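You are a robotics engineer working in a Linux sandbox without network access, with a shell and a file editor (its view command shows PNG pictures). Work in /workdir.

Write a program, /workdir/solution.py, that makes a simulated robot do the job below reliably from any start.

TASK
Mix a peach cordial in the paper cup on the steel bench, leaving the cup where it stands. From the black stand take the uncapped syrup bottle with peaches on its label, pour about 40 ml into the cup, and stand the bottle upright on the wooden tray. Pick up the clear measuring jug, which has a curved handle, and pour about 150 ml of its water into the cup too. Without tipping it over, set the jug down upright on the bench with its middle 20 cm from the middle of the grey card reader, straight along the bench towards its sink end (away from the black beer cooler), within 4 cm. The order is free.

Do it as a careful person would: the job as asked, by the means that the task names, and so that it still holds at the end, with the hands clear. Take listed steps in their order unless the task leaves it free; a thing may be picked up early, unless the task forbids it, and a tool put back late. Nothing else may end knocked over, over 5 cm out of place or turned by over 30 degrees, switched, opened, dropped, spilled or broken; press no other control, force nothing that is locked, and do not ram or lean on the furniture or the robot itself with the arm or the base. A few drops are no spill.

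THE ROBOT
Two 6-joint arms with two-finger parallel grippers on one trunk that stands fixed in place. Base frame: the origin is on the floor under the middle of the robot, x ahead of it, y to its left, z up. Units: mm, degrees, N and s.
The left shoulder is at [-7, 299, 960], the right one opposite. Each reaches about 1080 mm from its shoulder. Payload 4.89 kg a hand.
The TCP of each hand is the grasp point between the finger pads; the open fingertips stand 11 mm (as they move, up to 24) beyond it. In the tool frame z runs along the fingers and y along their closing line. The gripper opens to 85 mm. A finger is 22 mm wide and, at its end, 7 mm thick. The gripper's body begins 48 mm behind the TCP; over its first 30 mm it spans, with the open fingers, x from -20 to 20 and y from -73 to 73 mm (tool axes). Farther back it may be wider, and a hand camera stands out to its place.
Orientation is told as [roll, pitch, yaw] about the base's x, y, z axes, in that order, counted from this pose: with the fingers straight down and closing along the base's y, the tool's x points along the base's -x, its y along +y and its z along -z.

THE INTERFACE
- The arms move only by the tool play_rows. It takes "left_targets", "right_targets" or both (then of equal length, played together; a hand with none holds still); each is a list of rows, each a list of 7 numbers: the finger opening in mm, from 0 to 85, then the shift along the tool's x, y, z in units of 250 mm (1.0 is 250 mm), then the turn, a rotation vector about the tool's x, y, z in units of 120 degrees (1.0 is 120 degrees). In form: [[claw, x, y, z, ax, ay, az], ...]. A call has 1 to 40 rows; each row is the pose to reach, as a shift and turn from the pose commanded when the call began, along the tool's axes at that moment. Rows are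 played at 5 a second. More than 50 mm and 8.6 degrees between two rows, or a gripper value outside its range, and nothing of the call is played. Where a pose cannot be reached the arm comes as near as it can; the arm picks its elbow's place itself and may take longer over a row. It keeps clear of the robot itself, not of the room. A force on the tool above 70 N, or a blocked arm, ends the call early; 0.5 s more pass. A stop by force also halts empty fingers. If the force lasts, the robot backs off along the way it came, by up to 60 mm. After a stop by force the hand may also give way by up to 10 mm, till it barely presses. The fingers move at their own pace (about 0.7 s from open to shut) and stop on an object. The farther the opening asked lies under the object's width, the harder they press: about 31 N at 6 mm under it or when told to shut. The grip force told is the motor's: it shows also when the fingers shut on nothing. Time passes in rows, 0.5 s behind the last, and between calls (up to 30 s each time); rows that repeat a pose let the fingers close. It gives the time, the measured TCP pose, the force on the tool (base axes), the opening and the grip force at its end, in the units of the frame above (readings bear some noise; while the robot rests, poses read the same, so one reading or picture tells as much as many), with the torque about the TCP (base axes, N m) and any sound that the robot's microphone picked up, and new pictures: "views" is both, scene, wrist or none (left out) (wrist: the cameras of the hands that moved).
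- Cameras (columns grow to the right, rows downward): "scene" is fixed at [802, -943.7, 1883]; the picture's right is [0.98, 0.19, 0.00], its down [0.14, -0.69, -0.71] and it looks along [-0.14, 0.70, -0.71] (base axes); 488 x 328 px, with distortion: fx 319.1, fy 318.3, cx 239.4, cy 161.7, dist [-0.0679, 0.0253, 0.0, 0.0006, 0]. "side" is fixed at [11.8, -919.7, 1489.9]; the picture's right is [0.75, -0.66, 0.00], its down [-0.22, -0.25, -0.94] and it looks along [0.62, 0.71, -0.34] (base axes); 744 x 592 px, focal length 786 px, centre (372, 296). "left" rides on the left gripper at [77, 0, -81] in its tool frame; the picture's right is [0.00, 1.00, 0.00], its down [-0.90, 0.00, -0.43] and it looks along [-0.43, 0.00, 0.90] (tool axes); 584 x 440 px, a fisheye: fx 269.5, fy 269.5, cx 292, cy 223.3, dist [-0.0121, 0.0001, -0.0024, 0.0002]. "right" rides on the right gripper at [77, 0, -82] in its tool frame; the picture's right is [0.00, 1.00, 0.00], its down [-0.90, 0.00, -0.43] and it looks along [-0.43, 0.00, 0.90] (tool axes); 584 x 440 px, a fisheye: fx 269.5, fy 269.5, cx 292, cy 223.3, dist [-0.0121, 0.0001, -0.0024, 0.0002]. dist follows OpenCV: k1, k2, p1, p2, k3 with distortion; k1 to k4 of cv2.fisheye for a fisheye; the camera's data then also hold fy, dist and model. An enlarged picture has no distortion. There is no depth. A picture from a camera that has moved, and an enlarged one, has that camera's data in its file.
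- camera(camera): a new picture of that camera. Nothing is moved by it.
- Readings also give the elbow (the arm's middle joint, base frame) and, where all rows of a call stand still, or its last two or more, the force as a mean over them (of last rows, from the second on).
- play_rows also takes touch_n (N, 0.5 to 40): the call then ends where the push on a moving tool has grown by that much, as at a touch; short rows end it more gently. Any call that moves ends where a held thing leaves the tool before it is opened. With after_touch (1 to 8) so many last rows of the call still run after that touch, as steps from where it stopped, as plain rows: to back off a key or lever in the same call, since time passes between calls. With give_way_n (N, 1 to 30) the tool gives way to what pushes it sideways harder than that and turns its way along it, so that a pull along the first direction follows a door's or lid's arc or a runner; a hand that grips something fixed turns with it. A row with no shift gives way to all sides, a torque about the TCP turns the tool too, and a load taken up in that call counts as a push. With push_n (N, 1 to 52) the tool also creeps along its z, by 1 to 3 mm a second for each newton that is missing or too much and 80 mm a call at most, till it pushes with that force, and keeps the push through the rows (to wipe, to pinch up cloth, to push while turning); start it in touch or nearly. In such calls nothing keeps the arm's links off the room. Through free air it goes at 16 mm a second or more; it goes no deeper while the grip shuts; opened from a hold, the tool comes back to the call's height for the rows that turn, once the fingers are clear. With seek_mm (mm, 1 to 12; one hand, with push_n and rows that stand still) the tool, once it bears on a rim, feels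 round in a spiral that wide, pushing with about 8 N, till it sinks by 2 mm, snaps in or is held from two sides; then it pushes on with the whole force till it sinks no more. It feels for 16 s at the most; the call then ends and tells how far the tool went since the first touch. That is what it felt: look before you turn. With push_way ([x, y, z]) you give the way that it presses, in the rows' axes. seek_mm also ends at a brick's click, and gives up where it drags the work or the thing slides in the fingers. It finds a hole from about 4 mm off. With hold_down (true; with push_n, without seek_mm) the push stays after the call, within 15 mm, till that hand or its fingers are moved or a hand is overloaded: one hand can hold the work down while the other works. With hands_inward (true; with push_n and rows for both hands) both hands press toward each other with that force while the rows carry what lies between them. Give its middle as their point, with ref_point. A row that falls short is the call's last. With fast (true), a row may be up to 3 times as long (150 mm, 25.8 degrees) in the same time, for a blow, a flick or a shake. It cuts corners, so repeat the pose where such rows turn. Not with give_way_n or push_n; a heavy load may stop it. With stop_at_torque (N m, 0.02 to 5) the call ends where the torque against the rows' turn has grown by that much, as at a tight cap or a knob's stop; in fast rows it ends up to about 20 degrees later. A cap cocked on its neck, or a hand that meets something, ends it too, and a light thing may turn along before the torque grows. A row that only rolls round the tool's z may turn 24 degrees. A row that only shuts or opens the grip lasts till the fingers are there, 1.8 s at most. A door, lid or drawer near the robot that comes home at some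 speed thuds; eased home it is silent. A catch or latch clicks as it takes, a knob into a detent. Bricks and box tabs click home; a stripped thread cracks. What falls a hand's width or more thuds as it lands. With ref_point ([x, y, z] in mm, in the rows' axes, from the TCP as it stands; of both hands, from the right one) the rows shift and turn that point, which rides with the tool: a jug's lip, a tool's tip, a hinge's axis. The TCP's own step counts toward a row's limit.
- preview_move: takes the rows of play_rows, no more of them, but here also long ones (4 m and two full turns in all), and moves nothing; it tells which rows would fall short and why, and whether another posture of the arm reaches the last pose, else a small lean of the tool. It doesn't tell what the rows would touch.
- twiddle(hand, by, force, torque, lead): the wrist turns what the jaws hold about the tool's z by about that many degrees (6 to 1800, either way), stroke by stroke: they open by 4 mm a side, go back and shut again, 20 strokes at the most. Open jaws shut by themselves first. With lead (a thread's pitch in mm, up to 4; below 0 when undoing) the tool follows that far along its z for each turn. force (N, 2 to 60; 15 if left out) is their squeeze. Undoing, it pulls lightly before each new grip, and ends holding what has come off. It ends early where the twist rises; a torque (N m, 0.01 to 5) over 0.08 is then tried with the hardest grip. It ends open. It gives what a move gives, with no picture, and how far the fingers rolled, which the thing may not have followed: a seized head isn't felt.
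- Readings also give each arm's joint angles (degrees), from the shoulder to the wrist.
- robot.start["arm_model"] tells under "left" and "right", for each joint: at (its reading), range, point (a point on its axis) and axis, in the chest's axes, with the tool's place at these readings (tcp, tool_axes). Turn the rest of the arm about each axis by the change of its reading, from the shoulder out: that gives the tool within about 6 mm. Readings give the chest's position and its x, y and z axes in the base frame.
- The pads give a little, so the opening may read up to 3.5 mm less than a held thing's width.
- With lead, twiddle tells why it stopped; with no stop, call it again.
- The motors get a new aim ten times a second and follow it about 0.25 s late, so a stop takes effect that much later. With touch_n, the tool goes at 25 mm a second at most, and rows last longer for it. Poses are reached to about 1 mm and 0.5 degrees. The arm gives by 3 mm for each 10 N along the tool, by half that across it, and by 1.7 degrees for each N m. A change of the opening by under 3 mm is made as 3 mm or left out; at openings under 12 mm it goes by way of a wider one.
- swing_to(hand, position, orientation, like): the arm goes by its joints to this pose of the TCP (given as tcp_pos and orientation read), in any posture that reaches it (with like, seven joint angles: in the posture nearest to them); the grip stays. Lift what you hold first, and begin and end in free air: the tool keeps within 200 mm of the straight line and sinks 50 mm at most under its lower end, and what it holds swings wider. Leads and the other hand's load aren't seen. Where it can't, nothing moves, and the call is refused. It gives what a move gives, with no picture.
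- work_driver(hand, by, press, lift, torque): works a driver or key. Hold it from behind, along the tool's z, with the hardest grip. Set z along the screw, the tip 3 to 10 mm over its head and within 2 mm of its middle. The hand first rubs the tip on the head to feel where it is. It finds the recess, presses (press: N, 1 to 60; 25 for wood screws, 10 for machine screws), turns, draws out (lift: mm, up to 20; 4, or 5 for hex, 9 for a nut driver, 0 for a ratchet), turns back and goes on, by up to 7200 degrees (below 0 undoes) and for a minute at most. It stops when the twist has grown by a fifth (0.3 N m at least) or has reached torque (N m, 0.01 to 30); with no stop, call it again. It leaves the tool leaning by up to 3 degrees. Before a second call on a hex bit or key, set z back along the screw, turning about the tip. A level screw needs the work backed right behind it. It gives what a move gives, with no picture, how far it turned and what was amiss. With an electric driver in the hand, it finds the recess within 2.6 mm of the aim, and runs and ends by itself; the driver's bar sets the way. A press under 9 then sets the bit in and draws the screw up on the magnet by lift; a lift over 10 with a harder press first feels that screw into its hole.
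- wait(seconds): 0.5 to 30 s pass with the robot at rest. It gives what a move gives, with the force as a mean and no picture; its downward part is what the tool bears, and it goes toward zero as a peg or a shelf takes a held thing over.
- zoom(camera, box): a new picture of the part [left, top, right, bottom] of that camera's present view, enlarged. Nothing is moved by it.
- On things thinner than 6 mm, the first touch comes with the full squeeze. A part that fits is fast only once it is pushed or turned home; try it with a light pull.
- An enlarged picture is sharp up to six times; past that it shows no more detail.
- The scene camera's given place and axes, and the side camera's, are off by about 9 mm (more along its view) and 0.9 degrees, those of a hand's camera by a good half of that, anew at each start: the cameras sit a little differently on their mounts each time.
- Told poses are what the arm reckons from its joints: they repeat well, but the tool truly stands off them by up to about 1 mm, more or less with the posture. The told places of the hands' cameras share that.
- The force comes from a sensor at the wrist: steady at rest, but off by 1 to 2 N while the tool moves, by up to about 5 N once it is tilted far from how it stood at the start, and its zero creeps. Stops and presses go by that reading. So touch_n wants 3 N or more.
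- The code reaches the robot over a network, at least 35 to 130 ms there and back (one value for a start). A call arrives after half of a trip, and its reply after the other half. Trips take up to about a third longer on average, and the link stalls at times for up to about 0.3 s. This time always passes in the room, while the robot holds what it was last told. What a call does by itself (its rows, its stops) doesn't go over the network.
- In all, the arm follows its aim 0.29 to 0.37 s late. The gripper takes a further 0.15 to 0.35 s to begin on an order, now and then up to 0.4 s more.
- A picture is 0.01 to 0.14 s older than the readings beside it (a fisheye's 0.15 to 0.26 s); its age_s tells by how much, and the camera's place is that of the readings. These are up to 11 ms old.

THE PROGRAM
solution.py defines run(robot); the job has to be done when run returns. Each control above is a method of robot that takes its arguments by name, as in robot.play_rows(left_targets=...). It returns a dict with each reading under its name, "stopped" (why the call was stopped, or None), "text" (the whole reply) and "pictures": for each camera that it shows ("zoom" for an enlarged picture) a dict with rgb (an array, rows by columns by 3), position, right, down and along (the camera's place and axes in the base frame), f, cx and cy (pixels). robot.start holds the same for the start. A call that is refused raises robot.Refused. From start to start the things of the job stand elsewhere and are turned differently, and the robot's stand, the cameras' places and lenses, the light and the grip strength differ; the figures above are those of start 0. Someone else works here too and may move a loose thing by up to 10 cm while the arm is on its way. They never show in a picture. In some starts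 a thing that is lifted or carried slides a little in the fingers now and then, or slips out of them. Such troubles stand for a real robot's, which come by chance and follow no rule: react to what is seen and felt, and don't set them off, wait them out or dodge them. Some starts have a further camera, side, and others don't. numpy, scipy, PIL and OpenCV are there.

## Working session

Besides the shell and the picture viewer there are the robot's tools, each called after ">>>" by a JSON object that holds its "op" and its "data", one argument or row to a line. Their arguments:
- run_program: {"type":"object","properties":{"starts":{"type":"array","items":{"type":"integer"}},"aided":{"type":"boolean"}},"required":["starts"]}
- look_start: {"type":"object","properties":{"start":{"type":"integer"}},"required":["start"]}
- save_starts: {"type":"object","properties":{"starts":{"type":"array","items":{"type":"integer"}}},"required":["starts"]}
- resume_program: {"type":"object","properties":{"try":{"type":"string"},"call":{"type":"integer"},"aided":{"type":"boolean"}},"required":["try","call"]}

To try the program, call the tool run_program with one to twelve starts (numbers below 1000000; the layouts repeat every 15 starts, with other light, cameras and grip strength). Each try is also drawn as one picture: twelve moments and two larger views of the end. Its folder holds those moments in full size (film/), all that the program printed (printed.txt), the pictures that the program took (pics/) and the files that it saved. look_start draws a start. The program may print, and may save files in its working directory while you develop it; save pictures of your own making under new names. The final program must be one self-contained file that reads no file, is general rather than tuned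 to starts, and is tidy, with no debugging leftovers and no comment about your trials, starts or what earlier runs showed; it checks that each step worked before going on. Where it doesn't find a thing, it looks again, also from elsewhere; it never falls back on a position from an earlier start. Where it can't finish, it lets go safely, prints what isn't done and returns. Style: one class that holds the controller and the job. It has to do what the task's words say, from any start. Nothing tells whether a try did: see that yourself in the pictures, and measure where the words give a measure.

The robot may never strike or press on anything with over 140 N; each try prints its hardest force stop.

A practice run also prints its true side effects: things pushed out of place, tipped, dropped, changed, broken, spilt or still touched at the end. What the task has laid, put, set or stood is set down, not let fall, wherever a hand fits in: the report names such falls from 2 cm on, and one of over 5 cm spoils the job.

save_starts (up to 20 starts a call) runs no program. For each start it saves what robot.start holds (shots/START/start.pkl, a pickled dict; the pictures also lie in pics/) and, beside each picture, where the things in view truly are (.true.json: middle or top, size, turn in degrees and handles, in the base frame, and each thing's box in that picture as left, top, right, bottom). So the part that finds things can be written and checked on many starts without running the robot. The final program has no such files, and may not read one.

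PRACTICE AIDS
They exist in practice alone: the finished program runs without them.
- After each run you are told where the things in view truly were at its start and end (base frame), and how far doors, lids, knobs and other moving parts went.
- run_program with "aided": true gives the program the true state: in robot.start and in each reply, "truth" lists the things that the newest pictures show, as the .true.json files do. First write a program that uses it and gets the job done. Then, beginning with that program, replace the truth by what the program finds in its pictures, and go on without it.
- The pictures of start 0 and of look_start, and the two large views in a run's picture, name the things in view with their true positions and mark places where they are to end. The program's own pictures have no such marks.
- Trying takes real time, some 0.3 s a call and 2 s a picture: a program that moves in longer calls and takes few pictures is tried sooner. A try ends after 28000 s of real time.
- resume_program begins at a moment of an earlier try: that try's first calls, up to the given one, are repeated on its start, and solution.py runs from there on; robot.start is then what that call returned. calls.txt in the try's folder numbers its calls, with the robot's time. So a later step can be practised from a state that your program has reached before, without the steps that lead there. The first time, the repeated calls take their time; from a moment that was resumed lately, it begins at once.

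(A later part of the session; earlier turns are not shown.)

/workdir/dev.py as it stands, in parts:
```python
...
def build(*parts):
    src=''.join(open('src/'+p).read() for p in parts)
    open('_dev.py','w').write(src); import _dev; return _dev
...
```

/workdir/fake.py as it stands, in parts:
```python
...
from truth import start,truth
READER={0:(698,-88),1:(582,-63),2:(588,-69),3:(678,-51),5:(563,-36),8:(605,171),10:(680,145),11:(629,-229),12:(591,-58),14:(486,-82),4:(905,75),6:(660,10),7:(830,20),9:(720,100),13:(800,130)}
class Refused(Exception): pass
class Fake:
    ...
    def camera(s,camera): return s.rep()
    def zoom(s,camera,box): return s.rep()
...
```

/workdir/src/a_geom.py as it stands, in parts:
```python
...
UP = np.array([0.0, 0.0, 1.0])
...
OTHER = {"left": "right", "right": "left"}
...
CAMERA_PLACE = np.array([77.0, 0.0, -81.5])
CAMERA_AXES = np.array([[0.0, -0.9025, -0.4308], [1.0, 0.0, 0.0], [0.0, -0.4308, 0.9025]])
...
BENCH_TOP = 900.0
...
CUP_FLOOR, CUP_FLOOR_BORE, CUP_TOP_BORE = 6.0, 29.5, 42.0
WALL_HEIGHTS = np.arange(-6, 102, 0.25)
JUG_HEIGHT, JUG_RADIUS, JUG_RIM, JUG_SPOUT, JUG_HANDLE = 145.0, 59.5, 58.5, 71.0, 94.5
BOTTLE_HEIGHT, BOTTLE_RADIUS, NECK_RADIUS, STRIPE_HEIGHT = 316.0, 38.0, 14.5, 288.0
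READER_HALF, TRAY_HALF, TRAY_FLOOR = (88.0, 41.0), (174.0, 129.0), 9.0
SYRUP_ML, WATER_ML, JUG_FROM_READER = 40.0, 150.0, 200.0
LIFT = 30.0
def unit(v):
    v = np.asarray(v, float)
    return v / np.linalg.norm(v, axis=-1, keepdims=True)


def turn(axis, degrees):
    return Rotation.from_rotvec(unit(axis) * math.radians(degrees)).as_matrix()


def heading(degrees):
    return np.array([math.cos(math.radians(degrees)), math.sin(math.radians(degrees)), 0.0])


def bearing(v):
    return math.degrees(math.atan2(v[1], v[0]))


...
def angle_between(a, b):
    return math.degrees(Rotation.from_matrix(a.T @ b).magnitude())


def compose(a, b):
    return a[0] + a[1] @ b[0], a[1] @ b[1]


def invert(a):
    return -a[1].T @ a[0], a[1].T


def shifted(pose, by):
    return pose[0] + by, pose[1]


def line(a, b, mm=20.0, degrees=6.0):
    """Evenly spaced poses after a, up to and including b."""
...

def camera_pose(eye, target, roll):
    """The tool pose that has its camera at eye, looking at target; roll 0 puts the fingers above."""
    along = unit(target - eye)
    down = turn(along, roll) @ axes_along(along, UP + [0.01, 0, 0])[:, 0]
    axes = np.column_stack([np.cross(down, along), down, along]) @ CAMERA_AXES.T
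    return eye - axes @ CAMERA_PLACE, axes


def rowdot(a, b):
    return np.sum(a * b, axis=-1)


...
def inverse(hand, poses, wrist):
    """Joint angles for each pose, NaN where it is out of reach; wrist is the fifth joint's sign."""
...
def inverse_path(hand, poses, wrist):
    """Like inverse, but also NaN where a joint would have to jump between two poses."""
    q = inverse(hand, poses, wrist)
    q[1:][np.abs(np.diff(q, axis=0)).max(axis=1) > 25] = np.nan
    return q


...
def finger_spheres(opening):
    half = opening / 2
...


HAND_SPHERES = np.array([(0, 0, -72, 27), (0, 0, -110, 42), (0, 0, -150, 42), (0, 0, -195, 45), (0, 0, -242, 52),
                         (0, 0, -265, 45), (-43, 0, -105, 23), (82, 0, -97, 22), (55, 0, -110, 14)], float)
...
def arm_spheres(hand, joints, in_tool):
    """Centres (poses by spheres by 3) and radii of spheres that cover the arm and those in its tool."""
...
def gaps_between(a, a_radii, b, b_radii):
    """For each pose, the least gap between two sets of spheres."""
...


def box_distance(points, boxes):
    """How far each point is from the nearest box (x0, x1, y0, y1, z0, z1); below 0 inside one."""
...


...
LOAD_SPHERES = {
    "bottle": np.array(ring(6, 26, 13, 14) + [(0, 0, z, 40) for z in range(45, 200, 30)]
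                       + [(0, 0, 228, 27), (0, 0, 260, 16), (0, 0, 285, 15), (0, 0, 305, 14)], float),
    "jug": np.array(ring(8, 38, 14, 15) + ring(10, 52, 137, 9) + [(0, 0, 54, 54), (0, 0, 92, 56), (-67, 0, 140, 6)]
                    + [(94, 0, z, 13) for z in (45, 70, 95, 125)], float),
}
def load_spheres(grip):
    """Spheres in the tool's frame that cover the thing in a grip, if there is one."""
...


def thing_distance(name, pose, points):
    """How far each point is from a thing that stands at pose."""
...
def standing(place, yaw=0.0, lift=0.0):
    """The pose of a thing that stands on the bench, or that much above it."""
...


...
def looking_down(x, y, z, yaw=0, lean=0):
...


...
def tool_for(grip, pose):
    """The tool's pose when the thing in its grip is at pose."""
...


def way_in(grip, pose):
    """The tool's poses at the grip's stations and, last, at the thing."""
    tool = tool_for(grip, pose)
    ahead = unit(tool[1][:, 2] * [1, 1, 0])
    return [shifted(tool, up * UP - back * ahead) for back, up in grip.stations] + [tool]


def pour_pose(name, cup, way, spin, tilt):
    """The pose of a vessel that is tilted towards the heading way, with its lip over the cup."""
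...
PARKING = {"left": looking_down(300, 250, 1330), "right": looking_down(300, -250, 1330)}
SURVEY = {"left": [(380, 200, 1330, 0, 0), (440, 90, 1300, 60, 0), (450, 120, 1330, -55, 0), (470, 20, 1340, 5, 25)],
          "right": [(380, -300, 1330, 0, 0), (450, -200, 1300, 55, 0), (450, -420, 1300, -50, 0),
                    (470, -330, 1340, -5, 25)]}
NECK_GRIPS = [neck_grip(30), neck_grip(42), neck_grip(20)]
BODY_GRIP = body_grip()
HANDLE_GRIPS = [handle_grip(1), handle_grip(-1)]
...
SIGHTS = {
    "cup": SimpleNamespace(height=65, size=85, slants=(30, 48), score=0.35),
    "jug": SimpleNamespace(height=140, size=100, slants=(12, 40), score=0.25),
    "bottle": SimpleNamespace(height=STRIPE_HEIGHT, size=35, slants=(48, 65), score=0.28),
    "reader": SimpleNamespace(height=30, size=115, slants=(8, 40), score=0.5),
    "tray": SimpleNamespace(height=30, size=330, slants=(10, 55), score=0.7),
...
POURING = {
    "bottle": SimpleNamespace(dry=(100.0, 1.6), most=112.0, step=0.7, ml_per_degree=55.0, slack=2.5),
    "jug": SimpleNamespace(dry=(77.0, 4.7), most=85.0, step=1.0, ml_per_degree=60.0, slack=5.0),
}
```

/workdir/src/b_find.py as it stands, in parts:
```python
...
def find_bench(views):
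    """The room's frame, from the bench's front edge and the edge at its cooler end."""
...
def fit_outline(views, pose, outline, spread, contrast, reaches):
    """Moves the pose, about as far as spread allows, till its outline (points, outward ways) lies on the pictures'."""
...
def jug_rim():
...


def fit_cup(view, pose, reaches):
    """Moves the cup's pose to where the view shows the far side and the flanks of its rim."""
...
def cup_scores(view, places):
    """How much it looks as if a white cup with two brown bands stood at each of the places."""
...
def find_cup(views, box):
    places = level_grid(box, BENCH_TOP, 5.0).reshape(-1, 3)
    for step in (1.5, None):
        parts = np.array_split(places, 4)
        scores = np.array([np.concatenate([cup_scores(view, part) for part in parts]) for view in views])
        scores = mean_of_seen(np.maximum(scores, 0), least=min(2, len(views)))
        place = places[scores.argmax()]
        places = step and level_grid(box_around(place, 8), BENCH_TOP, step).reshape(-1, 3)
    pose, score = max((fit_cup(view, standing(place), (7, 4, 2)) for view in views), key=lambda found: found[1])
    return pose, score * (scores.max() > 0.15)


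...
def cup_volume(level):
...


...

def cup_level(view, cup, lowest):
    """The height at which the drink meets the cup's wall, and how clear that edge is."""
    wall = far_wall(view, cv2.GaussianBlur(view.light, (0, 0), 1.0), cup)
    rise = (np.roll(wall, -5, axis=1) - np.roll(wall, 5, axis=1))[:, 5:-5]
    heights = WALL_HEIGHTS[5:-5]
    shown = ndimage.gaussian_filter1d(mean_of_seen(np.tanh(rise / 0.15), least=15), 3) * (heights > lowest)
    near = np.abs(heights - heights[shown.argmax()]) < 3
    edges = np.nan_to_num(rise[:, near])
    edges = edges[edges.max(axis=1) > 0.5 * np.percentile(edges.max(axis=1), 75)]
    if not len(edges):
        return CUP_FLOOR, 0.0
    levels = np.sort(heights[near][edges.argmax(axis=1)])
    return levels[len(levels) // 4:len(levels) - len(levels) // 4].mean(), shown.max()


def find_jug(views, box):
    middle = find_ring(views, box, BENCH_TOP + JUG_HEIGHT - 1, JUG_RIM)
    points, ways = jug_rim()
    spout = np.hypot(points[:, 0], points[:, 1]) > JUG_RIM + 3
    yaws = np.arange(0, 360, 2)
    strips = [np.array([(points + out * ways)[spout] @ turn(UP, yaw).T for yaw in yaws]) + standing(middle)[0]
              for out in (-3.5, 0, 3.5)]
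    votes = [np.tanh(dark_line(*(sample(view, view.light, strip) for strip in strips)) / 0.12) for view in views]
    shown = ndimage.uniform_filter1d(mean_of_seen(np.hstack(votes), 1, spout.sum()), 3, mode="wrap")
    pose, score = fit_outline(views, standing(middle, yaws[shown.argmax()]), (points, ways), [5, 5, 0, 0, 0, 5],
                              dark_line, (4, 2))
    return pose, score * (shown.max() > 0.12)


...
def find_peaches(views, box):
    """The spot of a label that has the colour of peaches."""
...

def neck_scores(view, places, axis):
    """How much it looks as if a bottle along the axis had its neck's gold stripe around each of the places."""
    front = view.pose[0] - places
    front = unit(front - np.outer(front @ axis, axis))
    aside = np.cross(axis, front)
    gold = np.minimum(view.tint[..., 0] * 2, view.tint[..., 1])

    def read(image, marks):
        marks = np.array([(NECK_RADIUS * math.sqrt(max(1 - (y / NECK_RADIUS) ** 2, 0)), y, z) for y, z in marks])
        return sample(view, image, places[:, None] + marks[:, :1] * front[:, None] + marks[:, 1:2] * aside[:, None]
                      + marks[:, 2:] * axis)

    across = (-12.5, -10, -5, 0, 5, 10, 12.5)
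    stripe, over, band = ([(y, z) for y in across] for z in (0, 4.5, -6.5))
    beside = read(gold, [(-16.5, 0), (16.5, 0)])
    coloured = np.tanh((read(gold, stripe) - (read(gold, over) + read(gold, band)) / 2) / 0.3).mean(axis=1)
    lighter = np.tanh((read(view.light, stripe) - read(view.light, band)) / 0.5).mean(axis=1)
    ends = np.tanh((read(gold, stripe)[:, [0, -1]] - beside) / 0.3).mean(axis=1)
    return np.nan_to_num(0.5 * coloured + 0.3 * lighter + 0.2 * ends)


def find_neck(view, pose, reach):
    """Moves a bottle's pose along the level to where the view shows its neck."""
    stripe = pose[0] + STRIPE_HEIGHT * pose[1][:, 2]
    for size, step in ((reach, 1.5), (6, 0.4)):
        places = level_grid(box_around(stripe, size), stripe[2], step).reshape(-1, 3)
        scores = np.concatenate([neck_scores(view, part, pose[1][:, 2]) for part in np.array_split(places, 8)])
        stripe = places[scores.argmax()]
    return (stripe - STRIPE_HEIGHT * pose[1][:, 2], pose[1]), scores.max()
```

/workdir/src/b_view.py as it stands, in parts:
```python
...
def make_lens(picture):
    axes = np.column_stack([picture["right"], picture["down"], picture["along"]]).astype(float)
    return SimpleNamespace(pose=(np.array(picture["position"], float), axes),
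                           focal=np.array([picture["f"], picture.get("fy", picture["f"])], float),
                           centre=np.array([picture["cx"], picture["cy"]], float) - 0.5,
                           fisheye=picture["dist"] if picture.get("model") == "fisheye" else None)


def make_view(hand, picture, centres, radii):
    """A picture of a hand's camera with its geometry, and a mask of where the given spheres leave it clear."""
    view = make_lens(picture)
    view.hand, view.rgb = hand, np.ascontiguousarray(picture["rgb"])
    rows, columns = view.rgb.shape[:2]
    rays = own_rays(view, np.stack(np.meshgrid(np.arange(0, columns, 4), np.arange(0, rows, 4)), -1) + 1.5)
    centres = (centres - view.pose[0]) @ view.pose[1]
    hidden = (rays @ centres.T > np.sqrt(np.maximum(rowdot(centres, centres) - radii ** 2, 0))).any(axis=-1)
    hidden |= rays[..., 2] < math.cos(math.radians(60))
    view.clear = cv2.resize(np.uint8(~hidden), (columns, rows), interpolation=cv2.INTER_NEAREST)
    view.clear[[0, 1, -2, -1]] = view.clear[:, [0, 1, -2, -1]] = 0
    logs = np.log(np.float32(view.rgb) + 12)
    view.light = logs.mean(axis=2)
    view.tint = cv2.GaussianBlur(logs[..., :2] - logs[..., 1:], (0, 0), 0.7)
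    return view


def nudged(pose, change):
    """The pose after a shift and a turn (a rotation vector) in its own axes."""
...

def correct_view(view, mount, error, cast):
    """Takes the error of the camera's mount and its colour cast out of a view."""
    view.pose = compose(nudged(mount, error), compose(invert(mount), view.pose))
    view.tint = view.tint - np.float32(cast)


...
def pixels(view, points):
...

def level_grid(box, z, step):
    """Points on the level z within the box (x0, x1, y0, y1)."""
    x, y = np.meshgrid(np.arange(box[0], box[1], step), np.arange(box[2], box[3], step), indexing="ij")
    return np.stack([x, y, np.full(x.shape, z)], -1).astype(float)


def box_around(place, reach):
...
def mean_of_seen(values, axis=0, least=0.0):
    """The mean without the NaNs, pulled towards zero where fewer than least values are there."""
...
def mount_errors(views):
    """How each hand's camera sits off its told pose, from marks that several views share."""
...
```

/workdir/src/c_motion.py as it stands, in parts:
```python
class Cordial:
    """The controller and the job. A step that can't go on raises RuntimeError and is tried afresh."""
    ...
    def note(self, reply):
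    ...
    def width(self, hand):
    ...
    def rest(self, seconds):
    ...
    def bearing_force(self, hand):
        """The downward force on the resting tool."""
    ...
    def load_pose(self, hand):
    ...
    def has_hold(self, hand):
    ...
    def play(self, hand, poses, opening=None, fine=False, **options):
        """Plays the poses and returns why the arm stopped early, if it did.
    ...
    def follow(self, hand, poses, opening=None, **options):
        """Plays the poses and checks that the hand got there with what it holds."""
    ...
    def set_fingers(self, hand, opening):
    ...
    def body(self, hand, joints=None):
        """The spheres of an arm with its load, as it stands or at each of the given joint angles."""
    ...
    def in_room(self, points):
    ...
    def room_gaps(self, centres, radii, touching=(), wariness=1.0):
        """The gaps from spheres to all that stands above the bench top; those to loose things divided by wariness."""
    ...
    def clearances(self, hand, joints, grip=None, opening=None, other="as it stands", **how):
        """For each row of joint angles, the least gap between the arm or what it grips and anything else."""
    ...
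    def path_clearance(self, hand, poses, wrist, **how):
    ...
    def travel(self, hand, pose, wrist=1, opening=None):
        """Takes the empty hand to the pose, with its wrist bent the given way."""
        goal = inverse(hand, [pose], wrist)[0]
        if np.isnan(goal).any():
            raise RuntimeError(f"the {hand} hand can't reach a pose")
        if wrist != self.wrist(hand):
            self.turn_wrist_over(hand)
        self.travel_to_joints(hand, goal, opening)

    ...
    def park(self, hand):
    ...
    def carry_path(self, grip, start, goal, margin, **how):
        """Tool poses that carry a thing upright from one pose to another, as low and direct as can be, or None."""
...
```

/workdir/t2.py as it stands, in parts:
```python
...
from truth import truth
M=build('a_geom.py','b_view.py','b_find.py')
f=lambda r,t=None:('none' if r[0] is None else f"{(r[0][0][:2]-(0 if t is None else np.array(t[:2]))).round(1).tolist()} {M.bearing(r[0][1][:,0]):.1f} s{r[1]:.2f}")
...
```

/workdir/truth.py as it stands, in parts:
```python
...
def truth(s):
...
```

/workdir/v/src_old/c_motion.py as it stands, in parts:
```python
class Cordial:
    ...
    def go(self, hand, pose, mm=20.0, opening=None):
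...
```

```bash
cd /workdir; python - <<'E'
def sub(f,a,b):
    s=open('/workdir/src/'+f).read(); assert s.count(a)==1,(f,a); open('/workdir/src/'+f,'w').write(s.replace(a,b))
sub('a_geom.py','''def way_in(grip, pose):
    """The tool's poses at the grip's stations and, last, at the thing."""
    tool = tool_for(grip, pose)
    ahead''','''def way_in(grip, tool):
    """The tool's poses at the grip's stations and, last, at the thing."""
    ahead''')
sub('a_geom.py','''def camera_pose(''','''def lines(poses, mm=20.0):
    """Evenly spaced poses from each of the poses to the next."""
    return [pose for a, b in zip(poses, poses[1:]) for pose in line(a, b, mm)]


def camera_pose(''')
sub('a_geom.py','''step=0.7, ml_per_degree=55.0, slack=2.5)''','''step=0.7, ml_per_degree=55.0, slack=2.5, edge=0.5)''')
sub('a_geom.py','''step=1.0, ml_per_degree=60.0, slack=5.0)''','''step=1.0, ml_per_degree=60.0, slack=5.0, edge=0.15)''')
sub('c_motion.py','''        if np.isnan(goal).any():
            raise RuntimeError(f"the {hand} hand can't reach a pose")''','''        if self.clearances(hand, goal, opening=opening)[0] < 5:
            raise RuntimeError(f"the {hand} hand has no room where it should go")''')
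sub('b_view.py','''                           fisheye=picture''','''                           size=np.array(picture["rgb"].shape[1::-1]),
                           fisheye=picture''')
sub('b_view.py','''    rows, columns = view.rgb.shape[:2]
''','''    columns, rows = view.size.tolist()
''')
sub('b_view.py','''def level_grid(''','''def in_parts(score, places):
    """The score of each of very many places."""
    return np.concatenate([score(part) for part in np.array_split(places, 1 + len(places) // 10000)])


def level_grid(''')
s=open('src/b_find.py').read()
s=s[:s.index('def find_neck(')]+'''def find_bottle(views, feet, axes):
    """Of the places for a bottle's foot, the one for which the views show its neck; the middle ones are likelier."""
    middle = feet.mean(axis=0)
    farthest = rowdot(feet - middle, feet - middle).max()
    for _ in range(2):
        scores = [in_parts(lambda part: neck_scores(view, part, axes[:, 2]), feet + STRIPE_HEIGHT * axes[:, 2])
                  for view in views]
        scores = mean_of_seen(np.array(scores), least=min(2, len(views)))
        best = np.argmax(scores - 0.15 * rowdot(feet - middle, feet - middle) / farthest)
        foot = feet[best]
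        feet = level_grid(box_around(foot, 5), foot[2], 0.4).reshape(-1, 3)
    return (foot, axes), scores[best]
'''
s=s.replace('return np.nan_to_num(0.5 * coloured + 0.3 * lighter + 0.2 * ends)','return 0.5 * coloured + 0.3 * lighter + 0.2 * ends')
s=s.replace('''        parts = np.array_split(places, 4)
        scores = np.array([np.concatenate([cup_scores(view, part) for part in parts]) for view in views])
''','''        scores = np.array([in_parts(lambda part: cup_scores(view, part), places) for view in views])
''').replace('score * (scores.max() > 0.15)','score * (scores.max() > 0.08)').replace('score * (shown.max() > 0.12)','score * (shown.max() > 0.04)')
s=s.replace('def cup_level(view, cup, lowest):','def cup_level(view, cup, lowest, edge):').replace('np.tanh(rise / 0.15), least=15','np.tanh(rise / edge), least=15')
s=s.replace('''    pose, score = fit_outline(views, standing(middle, yaws[shown.argmax()]), (points, ways), [5, 5, 0, 0, 0, 5],
                              dark_line, (4, 2))
''','''    pose, score = fit_jug(views, standing(middle, yaws[shown.argmax()]))
''').replace('''def find_jug(''','''def fit_jug(views, pose):
    return fit_outline(views, pose, jug_rim(), [5, 5, 0, 0, 0, 4], dark_line, (5, 3, 2))


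def find_jug(''')
open('src/b_find.py','w').write(s)
E
cat > src/d_look.py <<'E'

    # ---- Looking

    def look(self, hand, target=None, size=None):
        """A view from the resting hand; enlarged to size mm around the target, if there is one."""
        tool, lens = self.pose(hand), self.lenses[hand]
        lens.pose = compose(tool, (CAMERA_PLACE, CAMERA_AXES))
        half = max(lens.focal[0] * size / np.linalg.norm(target - lens.pose[0]) + 5, 37) if size else math.inf
        if half < 150:
            x, y = np.clip(pixels(lens, target), half, lens.size - half)
            box = [int(edge) for edge in (x - half, y - half, x + half, y + half)]
            picture = self.note(self.robot.zoom(camera=hand, box=box))["pictures"]["zoom"]
        else:
            picture = self.note(self.robot.camera(camera=hand))["pictures"][hand]
        other = OTHER[hand]
        centres, radii = arm_spheres(other, self.joints(other), finger_spheres(self.width(other)))
        knuckles = [(12, side * (self.width(hand) / 4 + 14), -50, 21) for side in (-1, 1)]
        own = np.vstack([finger_spheres(self.width(hand)), knuckles, HAND_SPHERES[:1]])
        view = make_view(hand, picture, np.vstack([tool[0] + own[:, :3] @ tool[1].T, centres[0]]),
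                         np.r_[own[:, 3] + 1, radii])
        view.mount = lens.pose
        if self.corrections:
            correct_view(view, *self.corrections[hand])
        return view

    def mark(self, name):
        return self.things[name][0] + SIGHTS[name].height * UP

    def floor(self, places):
        """The height of the bench top or the tray's floor at the places."""
        if "tray" not in self.things:
            return BENCH_TOP
        middle, axes = self.things["tray"]
        return BENCH_TOP + TRAY_FLOOR * (np.abs((places - middle) @ axes)[..., :2] < TRAY_HALF).all(axis=-1)

    def find(self, name, views, box):
        """Looks for a thing within the box, notes where it is and tells whether it was found."""
        if name == "bottle":
            feet = level_grid(box, BENCH_TOP, 2.0).reshape(-1, 3)
            feet[:, 2] = self.floor(feet)
            others = [box for title, box in self.furniture.items() if title.endswith(" bottles")]
            if others:
                feet = feet[box_distance(self.in_room(feet + 50 * UP), others) > 15]
            found = find_bottle(views, feet, np.eye(3))
        else:
            found = {"cup": find_cup, "jug": find_jug, "reader": find_reader, "tray": find_tray}[name](views, box)
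        return self.accept(name, *found)

    def accept(self, name, pose, score):
        if score >= SIGHTS[name].score:
            self.things[name] = pose
        return score >= SIGHTS[name].score

    def survey(self):
        """Looks over the bench with both hands and finds the room and the things."""
        views = []
        for hand in OTHER:
            for spot in SURVEY[hand]:
                change = self.random.uniform(-1, 1, 5) * [40, 60, 30, 20, 10] * bool(self.corrections)
                pose = looking_down(*(spot + change))
                if self.clearances(hand, inverse(hand, [pose], 1))[0] > 20:
                    self.travel(hand, pose)
                    self.rest(0.5)
                    views.append(self.look(hand))
            self.park(hand)
        if not self.corrections:
            errors = mount_errors(views)
            for hand in OTHER:
                tints = np.vstack([view.tint[view.clear > 0] for view in views if view.hand == hand])
                self.corrections[hand] = errors[hand], np.median(tints, axis=0)
            for view in views:
                correct_view(view, *self.corrections[view.hand])
        room, score = find_bench(views)
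        if score < 0.5:
            raise RuntimeError("the bench isn't found")
        self.room = room
        x, y = room[0][:2]
        for name in ("cup", "jug", "reader", "tray"):
            self.find(name, views, (x + 30, x + 660, y - 950, y - 30))
        self.find_peach_bottle([view for view in views if view.hand == "left"])
        missing = set(SIGHTS) - set(self.things)
        if missing:
            raise RuntimeError("not found: " + ", ".join(sorted(missing)))

    def find_peach_bottle(self, views):
        """Finds the bottle by its label, and parts the row of bottles on the stand around it."""
        x, y = self.room[0][:2]
        label, score = find_peaches(views, (x + 200, x + 700, y - 60, y + 260))
        away = unit((label - np.mean([view.pose[0] for view in views], axis=0)) * [1, 1, 0])
        if "bottle" in self.things or score < 0.3 or not self.find("bottle", views, box_around(label + 36 * away, 25)):
            return
        middle = self.in_room(self.things["bottle"][0])[0]
        first, last, *rest = self.furniture.pop("bottles")
        for title, x0, x1 in (("nearer bottles", first, middle - 47), ("farther bottles", middle + 47, last)):
            if x1 - x0 > BOTTLE_RADIUS:
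                self.furniture[title] = (x0, x1, *rest)

    def viewpoint(self, hand, name, wrist, near):
        """A free pose with a clear view of a thing, as near as can be to the given joint angles."""
        target, count = self.mark(name), 900
        sides, slants = self.random.uniform(0, 360, count), self.random.uniform(*SIGHTS[name].slants, count)
        distances = self.random.uniform(280, 650, count) + 0.4 * SIGHTS[name].size
        eyes = np.array([target + far * (turn(heading(side), slant) @ UP)
                         for side, slant, far in zip(sides, slants, distances)])
        poses = [camera_pose(eye, target, self.random.uniform(0, 360)) for eye in eyes]
        joints = inverse(hand, poses, wrist)
        gaps = self.clearances(hand, joints, wariness=2.0)
        sights = target + (eyes - target)[:, None] * np.linspace(0.2, 1, 14)[:, None]
        centres, radii = self.body(OTHER[hand])
        seen = np.minimum(self.room_gaps(sights, 0, touching=(name,)).min(axis=1),
                          gaps_between(sights, np.zeros(14), centres[None], radii))
        merits = (2 * np.minimum(gaps, 45) + np.minimum(seen, 60) - 0.25 * distances
                  - 0.3 * np.linalg.norm(np.nan_to_num(joints) - near, axis=1))
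        merits[(gaps < 18) | (seen < 5)] = -math.inf
        if merits.max() == -math.inf:
            raise RuntimeError(f"the {hand} hand has no view of the {name}")
        return poses[merits.argmax()]

    def inspect(self, hand, name, wrist=None, near=None):
        """Takes a close look at where a thing was, and seeks it around there if it is gone."""
        wrist = wrist or self.wrist(hand)
        for _ in range(3):
            self.travel(hand, self.viewpoint(hand, name, wrist, self.joints(hand) if near is None else near), wrist)
            self.rest(0.5)
            for reach in (15, 140, 15):
                view = self.look(hand, self.mark(name), SIGHTS[name].size + reach)
                found = self.find(name, [view], box_around(self.things[name][0], reach))
                if found and reach == 15:
                    return
                if not found and reach > 15:
                    break
            near = self.joints(hand) + self.random.normal(0, 40, 6)
        raise RuntimeError(f"the {name} isn't found")

    def confirm(self, hand, name):
        """Checks from where the hand is that a thing is still in its place, and refines that place."""
        self.rest(0.5)
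        view, pose = self.look(hand, self.mark(name), SIGHTS[name].size + 10), self.things[name]
        if name == "bottle":
            found = self.find(name, [view], box_around(pose[0], 10))
        else:
            found = self.accept(name, *(fit_jug([view], pose) if name == "jug" else fit_cup(view, pose, (8, 4, 2))))
        if not found:
            raise RuntimeError(f"the {name} isn't where it was")
E
cat > src/e_job.py <<'E'

    # ---- Picking up and setting down

    def room_for(self, grip, pose):
        """The least gap of the open hand on its way to or from a thing at pose."""
        stops = way_in(grip, tool_for(grip, pose))
        return self.path_clearance(grip.hand, stops[:1] + lines(stops, 45), grip.wrist, opening=grip.opening,
                                   touching=(grip.thing,), other=None)

    def grasps(self, grips, pose):
        """The grips that have room at a thing, the best first: the room, the grip and the thing's pose for it."""
        poses = [pose] if grips[0].thing == "jug" else [(pose[0], turn(UP, yaw)) for yaw in range(-120, 121, 10)]
        rated = [(min(self.room_for(grip, turned), 45) - 3 * rank, grip, turned)
                 for rank, grip in enumerate(grips) for turned in poses]
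        return sorted((grasp for grasp in rated if grasp[0] > 6),
                      key=lambda grasp: 0.05 * abs(bearing(grasp[2][1][:, 0])) * (len(poses) > 1) - grasp[0])

    def pick(self, grips):
        """Takes a thing with the best of the grips and lifts it a little."""
        name, hand = grips[0].thing, grips[0].hand

        def choose():
            for _, grip, pose in self.grasps(grips, self.things[name]):
                return grip, pose, way_in(grip, tool_for(grip, pose))[0]
            raise RuntimeError(f"there is no room to take the {name}")

        self.park(OTHER[hand])
        grip, pose, ready = choose()
        self.inspect(hand, name, grip.wrist, inverse(hand, [ready], grip.wrist)[0])
        grip, pose, ready = choose()
        self.travel(hand, ready, grip.wrist, grip.opening)
        for station in range(len(grip.stations)):
            self.confirm(hand, name)
            pose = self.things[name] if name == "jug" else (self.things[name][0], pose[1])
            if station == len(grip.stations) - 1:
                self.reaching[hand] = grip
            self.follow(hand, line(self.pose(hand), way_in(grip, tool_for(grip, pose))[station + 1], 15), touch_n=6)
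        empty = self.bearing_force(hand)
        self.set_fingers(hand, 0)
        self.held[hand] = SimpleNamespace(**vars(self.reaching.pop(hand)))
        del self.things[name]
        if not self.has_hold(hand):
            raise RuntimeError(f"the {hand} hand has missed the {name}")
        self.follow(hand, line(self.pose(hand), shifted(self.pose(hand), LIFT * UP), 8))
        self.weight = self.bearing_force(hand) - empty
        if self.weight < 1.2 or not self.has_hold(hand):
            raise RuntimeError(f"the {name} hasn't come up with the hand")

    def put(self, hand, choices):
        """Carries the load to the best of the choices (cost, pose) and stands it there."""
        grip, start = self.held[hand], self.load_pose(hand)
        self.park(OTHER[hand])
        rated = []
        for cost, pose in choices:
            room = self.room_for(grip, pose)
            if room > 10:
                room = min(room, self.path_clearance(hand, [tool_for(grip, pose)], grip.wrist, grip=grip))
            if room > 10:
                rated.append((cost - min(room, 45) + 0.05 * angle_between(start[1], pose[1]), pose))
        best = [pose for _, pose in sorted(rated, key=lambda choice: choice[0])]
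        for margin, pose in itertools.product((32, 20), best[:20:2]):
            path = self.carry_path(grip, start, shifted(pose, LIFT * UP), margin)
            if path:
                self.follow(hand, path)
                return self.set_down(hand, pose)
        raise RuntimeError(f"there is no way to set the {grip.thing} down")

    def set_down(self, hand, pose):
        """Lowers the load till its weight is taken off the hand, and lets go."""
        name, hanging = self.held[hand].thing, self.bearing_force(hand)
        lowest = shifted(tool_for(self.held[hand], pose), -14 * UP)
        for _ in range(4):
            self.play(hand, line(self.pose(hand), lowest, 3), touch_n=4)
            if hanging - self.bearing_force(hand) > 1.6 or not self.has_hold(hand):
                break
        else:
            raise RuntimeError(f"the {name} finds nothing to stand on")
        self.release(hand)
        self.confirm(hand, name)

    def release(self, hand):
        """Opens the hand and draws it back from what it holds, has lost or was reaching for."""
        if hand in self.held:
            place, axes = self.load_pose(hand)
            grip = self.reaching[hand] = self.held.pop(hand)
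            self.things[grip.thing] = standing(place, bearing(axes[:, 0]), self.floor(place) - BENCH_TOP)
        grip = self.reaching[hand]
        self.set_fingers(hand, grip.opening)
        if self.width(hand) < grip.opening - 4:
            raise RuntimeError(f"the {hand} hand doesn't open")
        stops = way_in(grip, self.pose(hand))[::-1]
        del self.reaching[hand]
        if self.path_clearance(hand, lines(stops), grip.wrist, touching=(grip.thing,)) < 5:
            stops = stops[:2]
        self.follow(hand, lines(stops, 12))

    def free_places(self, near):
        """Places on the bench with room around them, each with a cost that grows with its distance from near."""
        places = level_grid((90, 620, -800, -70), BENCH_TOP, 45).reshape(-1, 3) @ self.room[1].T + self.room[0]
        gaps = self.room_gaps(places + 20 * UP, JUG_RADIUS)
        costs = 0.06 * np.linalg.norm((places - near)[:, :2], axis=1) - 0.4 * np.minimum(gaps, 90)
        return [(costs[i], places[i]) for i in np.argsort(costs) if gaps[i] > 20]

    def put_aside(self, hand):
        places = self.free_places(self.load_pose(hand)[0])[:15]
        self.put(hand, [(cost, standing(place, yaw)) for cost, place in places for yaw in range(0, 360, 20)])

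    def fetch_bottle(self):
        """Gets the bottle's body into the right hand. Where only its neck is free, the left hand moves it first."""
        if "right" in self.held:
            return
        if "left" not in self.held and not self.grasps([BODY_GRIP], self.things["bottle"]):
            self.pick(NECK_GRIPS)
        if "left" in self.held:
            choices = []
            for cost, place in self.free_places(self.load_pose("left")[0])[:30]:
                for room, _, _ in self.grasps([BODY_GRIP], standing(place))[:1]:
                    choices.append((cost - room, place))
            choices.sort(key=lambda choice: choice[0])
            self.put("left", [(cost, standing(place, yaw)) for cost, place in choices[:12] for yaw in range(-80, 101, 20)])
        self.pick([BODY_GRIP])

    # ---- Pouring

    def plan_pours(self, grip):
        """Ways to pour, the best first: the heading, the vessel's turn about its axis, the pose to watch from."""
        name, cup = grip.thing, self.things["cup"]
        tilts = np.linspace(0, POURING[name].most, 22)
        pours = []
        for way, spin in itertools.product(range(0, 360, 10), (90, -90) if name == "bottle" else (180,)):
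            q = inverse_path("right", [tool_for(grip, pour_pose(name, cup, way, spin, tilt)) for tilt in tilts], grip.wrist)
            if not np.isnan(q).any():
                gap = min(self.clearances("right", q, grip, other=None, touching=("cup", name)).min(),
                          self.clearances("right", q, grip, other=None, touching=(name,)).min() + 15)
                if gap > 20:
                    pours.append((min(gap, 35) + 0.1 * min(q[:, 2].min(), 40), way, spin, q))
        slant, target = (25, cup[0] + 30 * UP) if name == "bottle" else (34, cup[0] + 55 * UP)
        eyes = [target + far * (turn(heading(side + 90), slant) @ UP)
                for side in range(0, 360, 15) for far in (340, 420, 500) for _ in range(8)]
        watches = [camera_pose(eye, target, 45 * i) for i, eye in enumerate(eyes)]
        joints = inverse("left", watches, 1)
        gaps = self.clearances("left", joints, opening=85, other=None, touching=(name,))
        free = np.flatnonzero(gaps > 20)
        if not len(free):
            return []
        eyes = np.array(eyes)[free]
        watching = arm_spheres("left", joints[free], finger_spheres(85))
        wall = target - 28 * unit((eyes - target) * [1, 1, 0])
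        sights = wall[:, None] + (eyes - wall)[:, None] * np.linspace(0.1, 1, 20)[:, None]
        plans = []
        for merit, way, spin, q in pours:
            centres, radii = arm_spheres("right", q, np.vstack([finger_spheres(grip.widths[1]), load_spheres(grip)]))
            apart = np.min([gaps_between(*watching, part[None], radii) for part in centres[::2]], axis=0) - 10
            seen = np.min([gaps_between(sights, np.zeros(20), part[None], radii) for part in centres[-7:]], axis=0)
            totals = merit + np.minimum(np.minimum(gaps[free], apart), 45) + 0.7 * np.minimum(seen, 25)
            totals = np.where((apart > 12) & (seen > 6), totals - 0.05 * np.linalg.norm(eyes - target, axis=1), -99)
            if totals.max() > -99:
                plans.append((totals.max(), way, spin, watches[free[totals.argmax()]]))
        return [plan[1:] for plan in sorted(plans, key=lambda plan: -plan[0])]

    def bring_to_cup(self):
        """Sets the left hand to watch the cup and carries the vessel up to it."""
        grip = self.held["right"]
        self.inspect("left", "cup")
        for margin, (way, spin, watch) in itertools.product((30, 18), self.plan_pours(grip)[:10]):
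            joints = inverse("left", [watch], 1)
            ready = pour_pose(grip.thing, self.things["cup"], way, spin, 0)
            path = self.clearances("left", joints)[0] > 15 and self.carry_path(
                grip, self.load_pose("right"), ready, margin, other=self.body("left", joints))
            if path:
                break
        else:
            raise RuntimeError(f"there is no way to pour from the {grip.thing}")
        self.travel("left", watch)
        self.confirm("left", "cup")
        self.follow("right", path)
        self.confirm("left", "cup")
        self.pouring = SimpleNamespace(way=way, spin=spin, tilt=0.0)

    def tilt_to(self, tilt):
        grip, pouring = self.held["right"], self.pouring
        tilts = np.linspace(pouring.tilt, tilt, math.ceil(abs(tilt - pouring.tilt) / 4) + 1)[1:] if tilt != pouring.tilt else [tilt]
        poses = [tool_for(grip, pour_pose(grip.thing, self.things["cup"], pouring.way, pouring.spin, t)) for t in tilts]
        pouring.tilt = tilt
        self.follow("right", lines([self.aim["right"]] + poses, 30), fine=True)

    def read_cup(self):
        """The ml in the cup, or None if its level can't be made out."""
        view = self.look("left", self.things["cup"][0] + 80 * UP, 85)
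        cup, score = fit_cup(view, self.things["cup"], (4, 2))
        if score < SIGHTS["cup"].score:
            raise RuntimeError("the cup isn't where it was")
        level, clear = cup_level(view, cup, self.level - 5, POURING[self.held["right"].thing].edge)
        if clear > 0.5:
            self.level = level
        return cup_volume(self.level) if clear > 0.5 or self.level == CUP_FLOOR else None

    def sip(self, rule, tilt, goal):
        """Pours for a while from the tilt on, ever slower towards the goal, and returns the tilt it got to."""
        readings = []
        for _ in range(16):
            self.tilt_to(tilt)
            volume = self.read_cup()
            if volume is None:
                break
            readings.append((self.state["clock"], volume))
            (then, earlier), now = readings[-3:][0], readings[-1][0]
            rate = max(volume - earlier, 0) / max(now - then, 1)
            if volume + 1.3 * rate > goal - rule.slack / 2:
                break
            step = np.clip((goal - volume - 3 * rate) / rule.ml_per_degree, 0.25 if rate < 0.7 else -1, rule.step)
            tilt = min(tilt + step, rule.most)
        return tilt

    def pour(self, goal):
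        """Pours from the vessel in the right hand till the cup holds the goal."""
        self.bring_to_cup()
        name = self.held["right"].thing
        rule = POURING[name]
        tilt = rule.dry[0] - rule.dry[1] * self.weight
        for _ in range(14):
            self.tilt_to(max(tilt - 8, 1))
            self.rest(2.0)
            volume = self.read_cup()
            if volume is None:
                raise RuntimeError("the level in the cup can't be read")
            if volume > goal - rule.slack:
                return self.stop_pouring()
            tilt = self.sip(rule, tilt, goal) - 1.2
        raise RuntimeError(f"the {name} gives no more")

    def stop_pouring(self):
        try:
            self.tilt_to(0.0)
        finally:
            self.pouring = None

    # ---- The job

    def get_ready(self):
        for hand in OTHER:
            place, axes = start = self.pose(hand)
            back = (np.array([min(place[0], 300), place[1], max(place[2], 1300)]), axes)
            self.follow(hand, lines([start, back, PARKING[hand]], 35), 85)

    def add_syrup(self):
        self.fetch_bottle()
        self.pour(SYRUP_ML)
        self.syrup = cup_volume(self.level)

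    def stand_bottle_on_tray(self):
        self.fetch_bottle()
        middle, axes = self.things["tray"]
        offsets = [np.array([x, y, 0]) for x in (0, -45, 45) for y in (0, -25, 25)]
        self.put("right", [(0.25 * np.linalg.norm(offset), standing(middle + axes @ offset, yaw, TRAY_FLOOR))
                           for offset in offsets for yaw in range(-100, 101, 10)])
        self.inspect("right", "tray")
        offset = compose(invert(self.things["tray"]), self.things["bottle"])[0]
        if (np.abs(offset[:2]) + BOTTLE_RADIUS + 12 > TRAY_HALF).any():
            raise RuntimeError("the bottle isn't on the tray")

    def add_water(self):
        if "right" not in self.held:
            self.pick([grip for grip in HANDLE_GRIPS if self.plan_pours(grip)] or HANDLE_GRIPS)
        self.pour(self.syrup + WATER_ML)

    def jug_goal(self):
        return self.things["reader"][0] - JUG_FROM_READER * self.room[1][:, 1]

    def stand_jug_by_reader(self):
        if "right" not in self.held:
            self.pick(HANDLE_GRIPS)
        self.put("right", [(0, standing(self.jug_goal() - JUG_MIDDLE * heading(yaw), yaw)) for yaw in range(0, 360, 10)])
        self.inspect("right", "reader")
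        self.inspect("right", "jug")
        place, axes = self.things["jug"]
        if np.linalg.norm((place + JUG_MIDDLE * axes[:, 0] - self.jug_goal())[:2]) > 22:
            raise RuntimeError("the jug stands off its place")

    def clear_hands(self):
        for hand in OTHER:
            self.park(hand)

    def recover(self, afresh):
        """Gets the hands clear of what they have missed or lost; afresh, also of what they still hold."""
        for hand in OTHER:
            if hand in self.reaching or (hand in self.held and not self.has_hold(hand)):
                self.release(hand)
        if self.pouring and "right" in self.held:
            self.stop_pouring()
        self.pouring = None
        for hand in list(self.held) * afresh:
            self.put_aside(hand)

    def attempt(self, step):
        """Tries a step several times and tells whether it worked."""
        for count in range(6):
            try:
                if count:
                    self.recover(afresh=count == 3)
                step()
                return True
            except (RuntimeError, self.robot.Refused) as trouble:
                print(f"{step.__name__.replace('_', ' ')}: {trouble}")
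        return False

    def run(self):
        steps = [self.get_ready, self.survey, self.add_syrup, self.stand_bottle_on_tray, self.add_water,
                 self.stand_jug_by_reader, self.clear_hands]
        while steps and self.attempt(steps[0]):
            steps.pop(0)
        if steps:
            self.attempt(self.let_go)
            print("Not done: " + ", ".join(step.__name__.replace("_", " ") for step in steps))
        else:
            print(f"Done: {self.syrup:.0f} ml of syrup and {cup_volume(self.level) - self.syrup:.0f} ml of water.")

    def let_go(self):
        self.recover(afresh=True)
        self.clear_hands()


def run(robot):
    Cordial(robot).run()
E
python - <<'E'
def sub(f,a,b):
    s=open('/workdir/src/'+f).read(); assert s.count(a)==1,(f,a); open('/workdir/src/'+f,'w').write(s.replace(a,b))
sub('b_view.py','def correct_view(view, mount, error, cast):','def correct_view(view, error, cast):')
sub('b_view.py','compose(nudged(mount, error), compose(invert(mount), view.pose))','compose(nudged(view.mount, error), compose(invert(view.mount), view.pose))')
sub('a_geom.py','JUG_HANDLE = 145.0, 59.5, 58.5, 71.0, 94.5\n','JUG_HANDLE, JUG_MIDDLE = 145.0, 59.5, 58.5, 71.0, 94.5, 7.0\n')
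E
```

```text
(no output)
```

```bash
cd /workdir; sed -i 's/4:(905,75),6:(660,10),7:(830,20),9:(720,100),13:(800,130)/4:(949,29),6:(697,-11),7:(826,9),9:(738,49),13:(765,160)/' fake.py
cat > t4.py <<'E'
from dev import *
import time,sys
from fake import *
PARTS=('a_geom.py','b_view.py','b_find.py','c_motion.py','d_look.py','e_job.py')
M=build(*PARTS)
class Dry(M.Cordial):
    def survey(s):
        T=truth(s.n); b=T['steel work bench']['top']; s.room=(np.array([b[0]-360,b[1]+750,0.]),np.eye(3))
        j=T['measuring jug']
        s.things=dict(cup=M.standing(T['paper cup']['centre']),bottle=M.standing(T['peach syrup bottle']['centre']),jug=M.standing(np.array(j['centre'])-14.7*M.heading(j['yaw']),j['yaw']),tray=M.standing(T['serving tray']['top'],T['serving tray']['yaw']),reader=M.standing(READER[s.n],45))
        first,last,*rest=s.furniture.pop('bottles'); s.furniture['farther bottles']=(403,last,*rest)
        if s.jit:
            rng=np.random.default_rng(s.jit)
            for name in ('cup','jug'):
                for _ in range(200):
                    p=s.things[name][0]+M.heading(rng.uniform(0,360))*rng.uniform(40,100); P=(p,M.turn(M.UP,rng.uniform(0,360)))
                    r=s.in_room(p); sp=M.LOAD_SPHERES['jug'] if name=='jug' else np.array([[0,0,40,45.]])
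                    if 70<r[0]<620 and r[1]<-60 and s.room_gaps(P[0]+sp[:,:3]@P[1].T,sp[:,3],touching=(name,)).min()>25 and np.linalg.norm(p-s.jug_goal())>(130 if name=='cup' else 0): s.things[name]=P; break
    def look(s,*a): return None
    def find(s,*a): return True
    def confirm(s,*a): pass
    def check_load(s): pass
    def set_fingers(s,h,o):
        if o==0: s.robot.grasp=np.mean(s.reaching[h].widths)
        super().set_fingers(h,o)
    def bearing_force(s,h): s.f=getattr(s,'f',0)+1; return [0,6,6,0][(s.f-1)%4]
    def read_cup(s):
        s.level+=3; return M.cup_volume(s.level)
    def set_down(s,h,pose):
        s.log.append(f"put {s.held[h].thing} {pose[0][:2].round()} {M.bearing(pose[1][:,0]):.0f} room {s.room_for(s.held[h],pose):.0f}")
        s.f+=2; s.follow(h,M.line(s.pose(h),M.tool_for(s.held[h],pose))); s.release(h)
    def follow(s,h,poses,*a,**k):
        if h in s.held and len(poses)>8 and not s.pouring:
            z=max(M.compose(p,s.held[h].in_tool)[0][2] for p in poses)-900; s.log.append(f"carry{len(poses)}z{z:.0f}")
        super().follow(h,poses,*a,**k)
    def stop_pouring(s):
        s.log.append(f"way {s.pouring.way},{s.pouring.spin}"); super().stop_pouring()
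    def recover(s,afresh):
        s.f=2*(len(s.held)>0); super().recover(afresh)
if __name__=='__main__':
  jit=int(sys.argv[1])
  for n in map(int,sys.argv[2:]):
    f=Fake(n,M); c=Dry(f); c.n=n; c.log=[]; c.jit=jit and jit*100+n; t=time.time(); print('==',n); c.run(); print('   ',f.rows,'rows',round(time.time()-t),'s',' | '.join(c.log),flush=True)
E
timeout 550 python t4.py 0 0 1
```

```text
== 0
add syrup: there is no way to set the bottle down
add syrup: there is no way to set the bottle down
add syrup: there is no way to set the bottle down
add syrup: there is no way to set the bottle down
add syrup: there is no way to set the bottle down
stand bottle on tray: there is no way to set the bottle down
stand bottle on tray: there is no way to set the bottle down
stand bottle on tray: there is no way to set the bottle down
stand bottle on tray: there is no way to set the bottle down
stand bottle on tray: there is no way to set the bottle down
stand bottle on tray: there is no way to set the bottle down
Not done: stand bottle on tray, add water, stand jug by reader, clear hands
    438 rows 491 s carry33z30 | put bottle [500.  25.] -20 room 165 | carry18z30 | way 310,90 | carry10z30 | put bottle [500. 160.] 40 room 89 | put bottle [500. 160.] 0 room 69
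```

```bash
cd /workdir; cat >> fake.py <<'E'

def why(c,M,hand,q,grip=None,opening=None,touching=()):
    load=M.load_spheres(grip); opening=opening or (grip.widths[1] if grip else c.width(hand))
    cen,rad=M.arm_spheres(hand,q,np.vstack([M.finger_spheres(opening),load])); own=len(rad)-len(load)
    r=(cen-c.room[0])@c.room[1]; out=[]
    for n,b in c.furniture.items():
        g=M.box_distance(r,[b])-rad
        if b[5]<=900: g=g[:,:own]
        out.append((round(g.min()),n,np.unravel_index(g.argmin(),g.shape)))
    for n,p in c.things.items():
        if n in touching: continue
        g=M.thing_distance(n,p,cen)-rad; out.append((round(g.min()),n,np.unravel_index(g.argmin(),g.shape)))
    L=len(M.LINK_SPHERES)
    out.append((round(M.gaps_between(cen[:,L:],rad[L:],cen[:,:13],rad[:13]).min()+15),'self',()))
    o=c.body(M.OTHER[hand]); out.append((round(M.gaps_between(cen,rad,o[0][None],o[1]).min()-10),'other',()))
    print([(a,b,tuple(int(i) for i in d)) for a,b,d in sorted(out)[:4]], 'own',own)
E
cat > t3.py <<'E'
from t4 import *
f=Fake(0,M); c=Dry(f); c.n=0; c.log=[]; c.jit=0
c.get_ready(); c.survey(); t=time.time(); print([(round(a),round(M.bearing(p[1][:,0])),[g is x for x in M.NECK_GRIPS].index(True)) for a,g,p in c.grasps(M.NECK_GRIPS,c.things['bottle'])]); c.pick(M.NECK_GRIPS); print(time.time()-t)
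g=c.held['left']; why(c,M,'left',c.joints('left'),g)
P=c.load_pose('left')
for way in range(200,340,20):
    print(way,[round(c.path_clearance('left',[M.tool_for(g,M.shifted(P,d*M.heading(way)))],1,grip=g)) for d in range(0,100,10)])
print(c.free_places(P[0])[:8])
E
timeout 500 python t3.py
```

```text
[(8, 30, 0), (7, 30, 1)]
0.4243795871734619
[(6, 'cooler handle', (0, 53)), (7, 'farther bottles', (0, 51)), (8, 'beer glass', (0, 48)), (25, 'taps', (0, 17))] own 42
200 [6, -1, -11, -20, -29, -33, -29, -26, -23, -19]
220 [6, 0, -7, -13, -17, -16, -11, -5, 1, 8]
240 [6, 3, -1, -3, -3, 0, 6, 12, 20, 28]
260 [6, 6, 6, 7, 10, 16, 21, 26, 33, 40]
280 [6, 5, 4, 2, 0, 0, 2, 6, 12, 19]
300 [6, 2, -3, -8, -13, -18, -19, -15, -9, -1]
320 [6, -1, -8, -16, -24, -31, -39, -34, -28, -21]
[(np.float64(-15.250320484402682), array([500., 160., 900.])), (np.float64(-13.429151544525428), array([500., 115., 900.])), (np.float64(-11.445627680594264), array([500.,  70., 900.])), (np.float64(-9.335956795714598), array([500.,  25., 900.])), (np.float64(-8.27715459163905), array([950., -20., 900.])), (np.float64(-7.052129612007732), array([950., -65., 900.])), (np.float64(-6.010149514069713), array([500., -20., 900.])), (np.float64(-5.899773438647973), array([860.,  70., 900.]))]
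```

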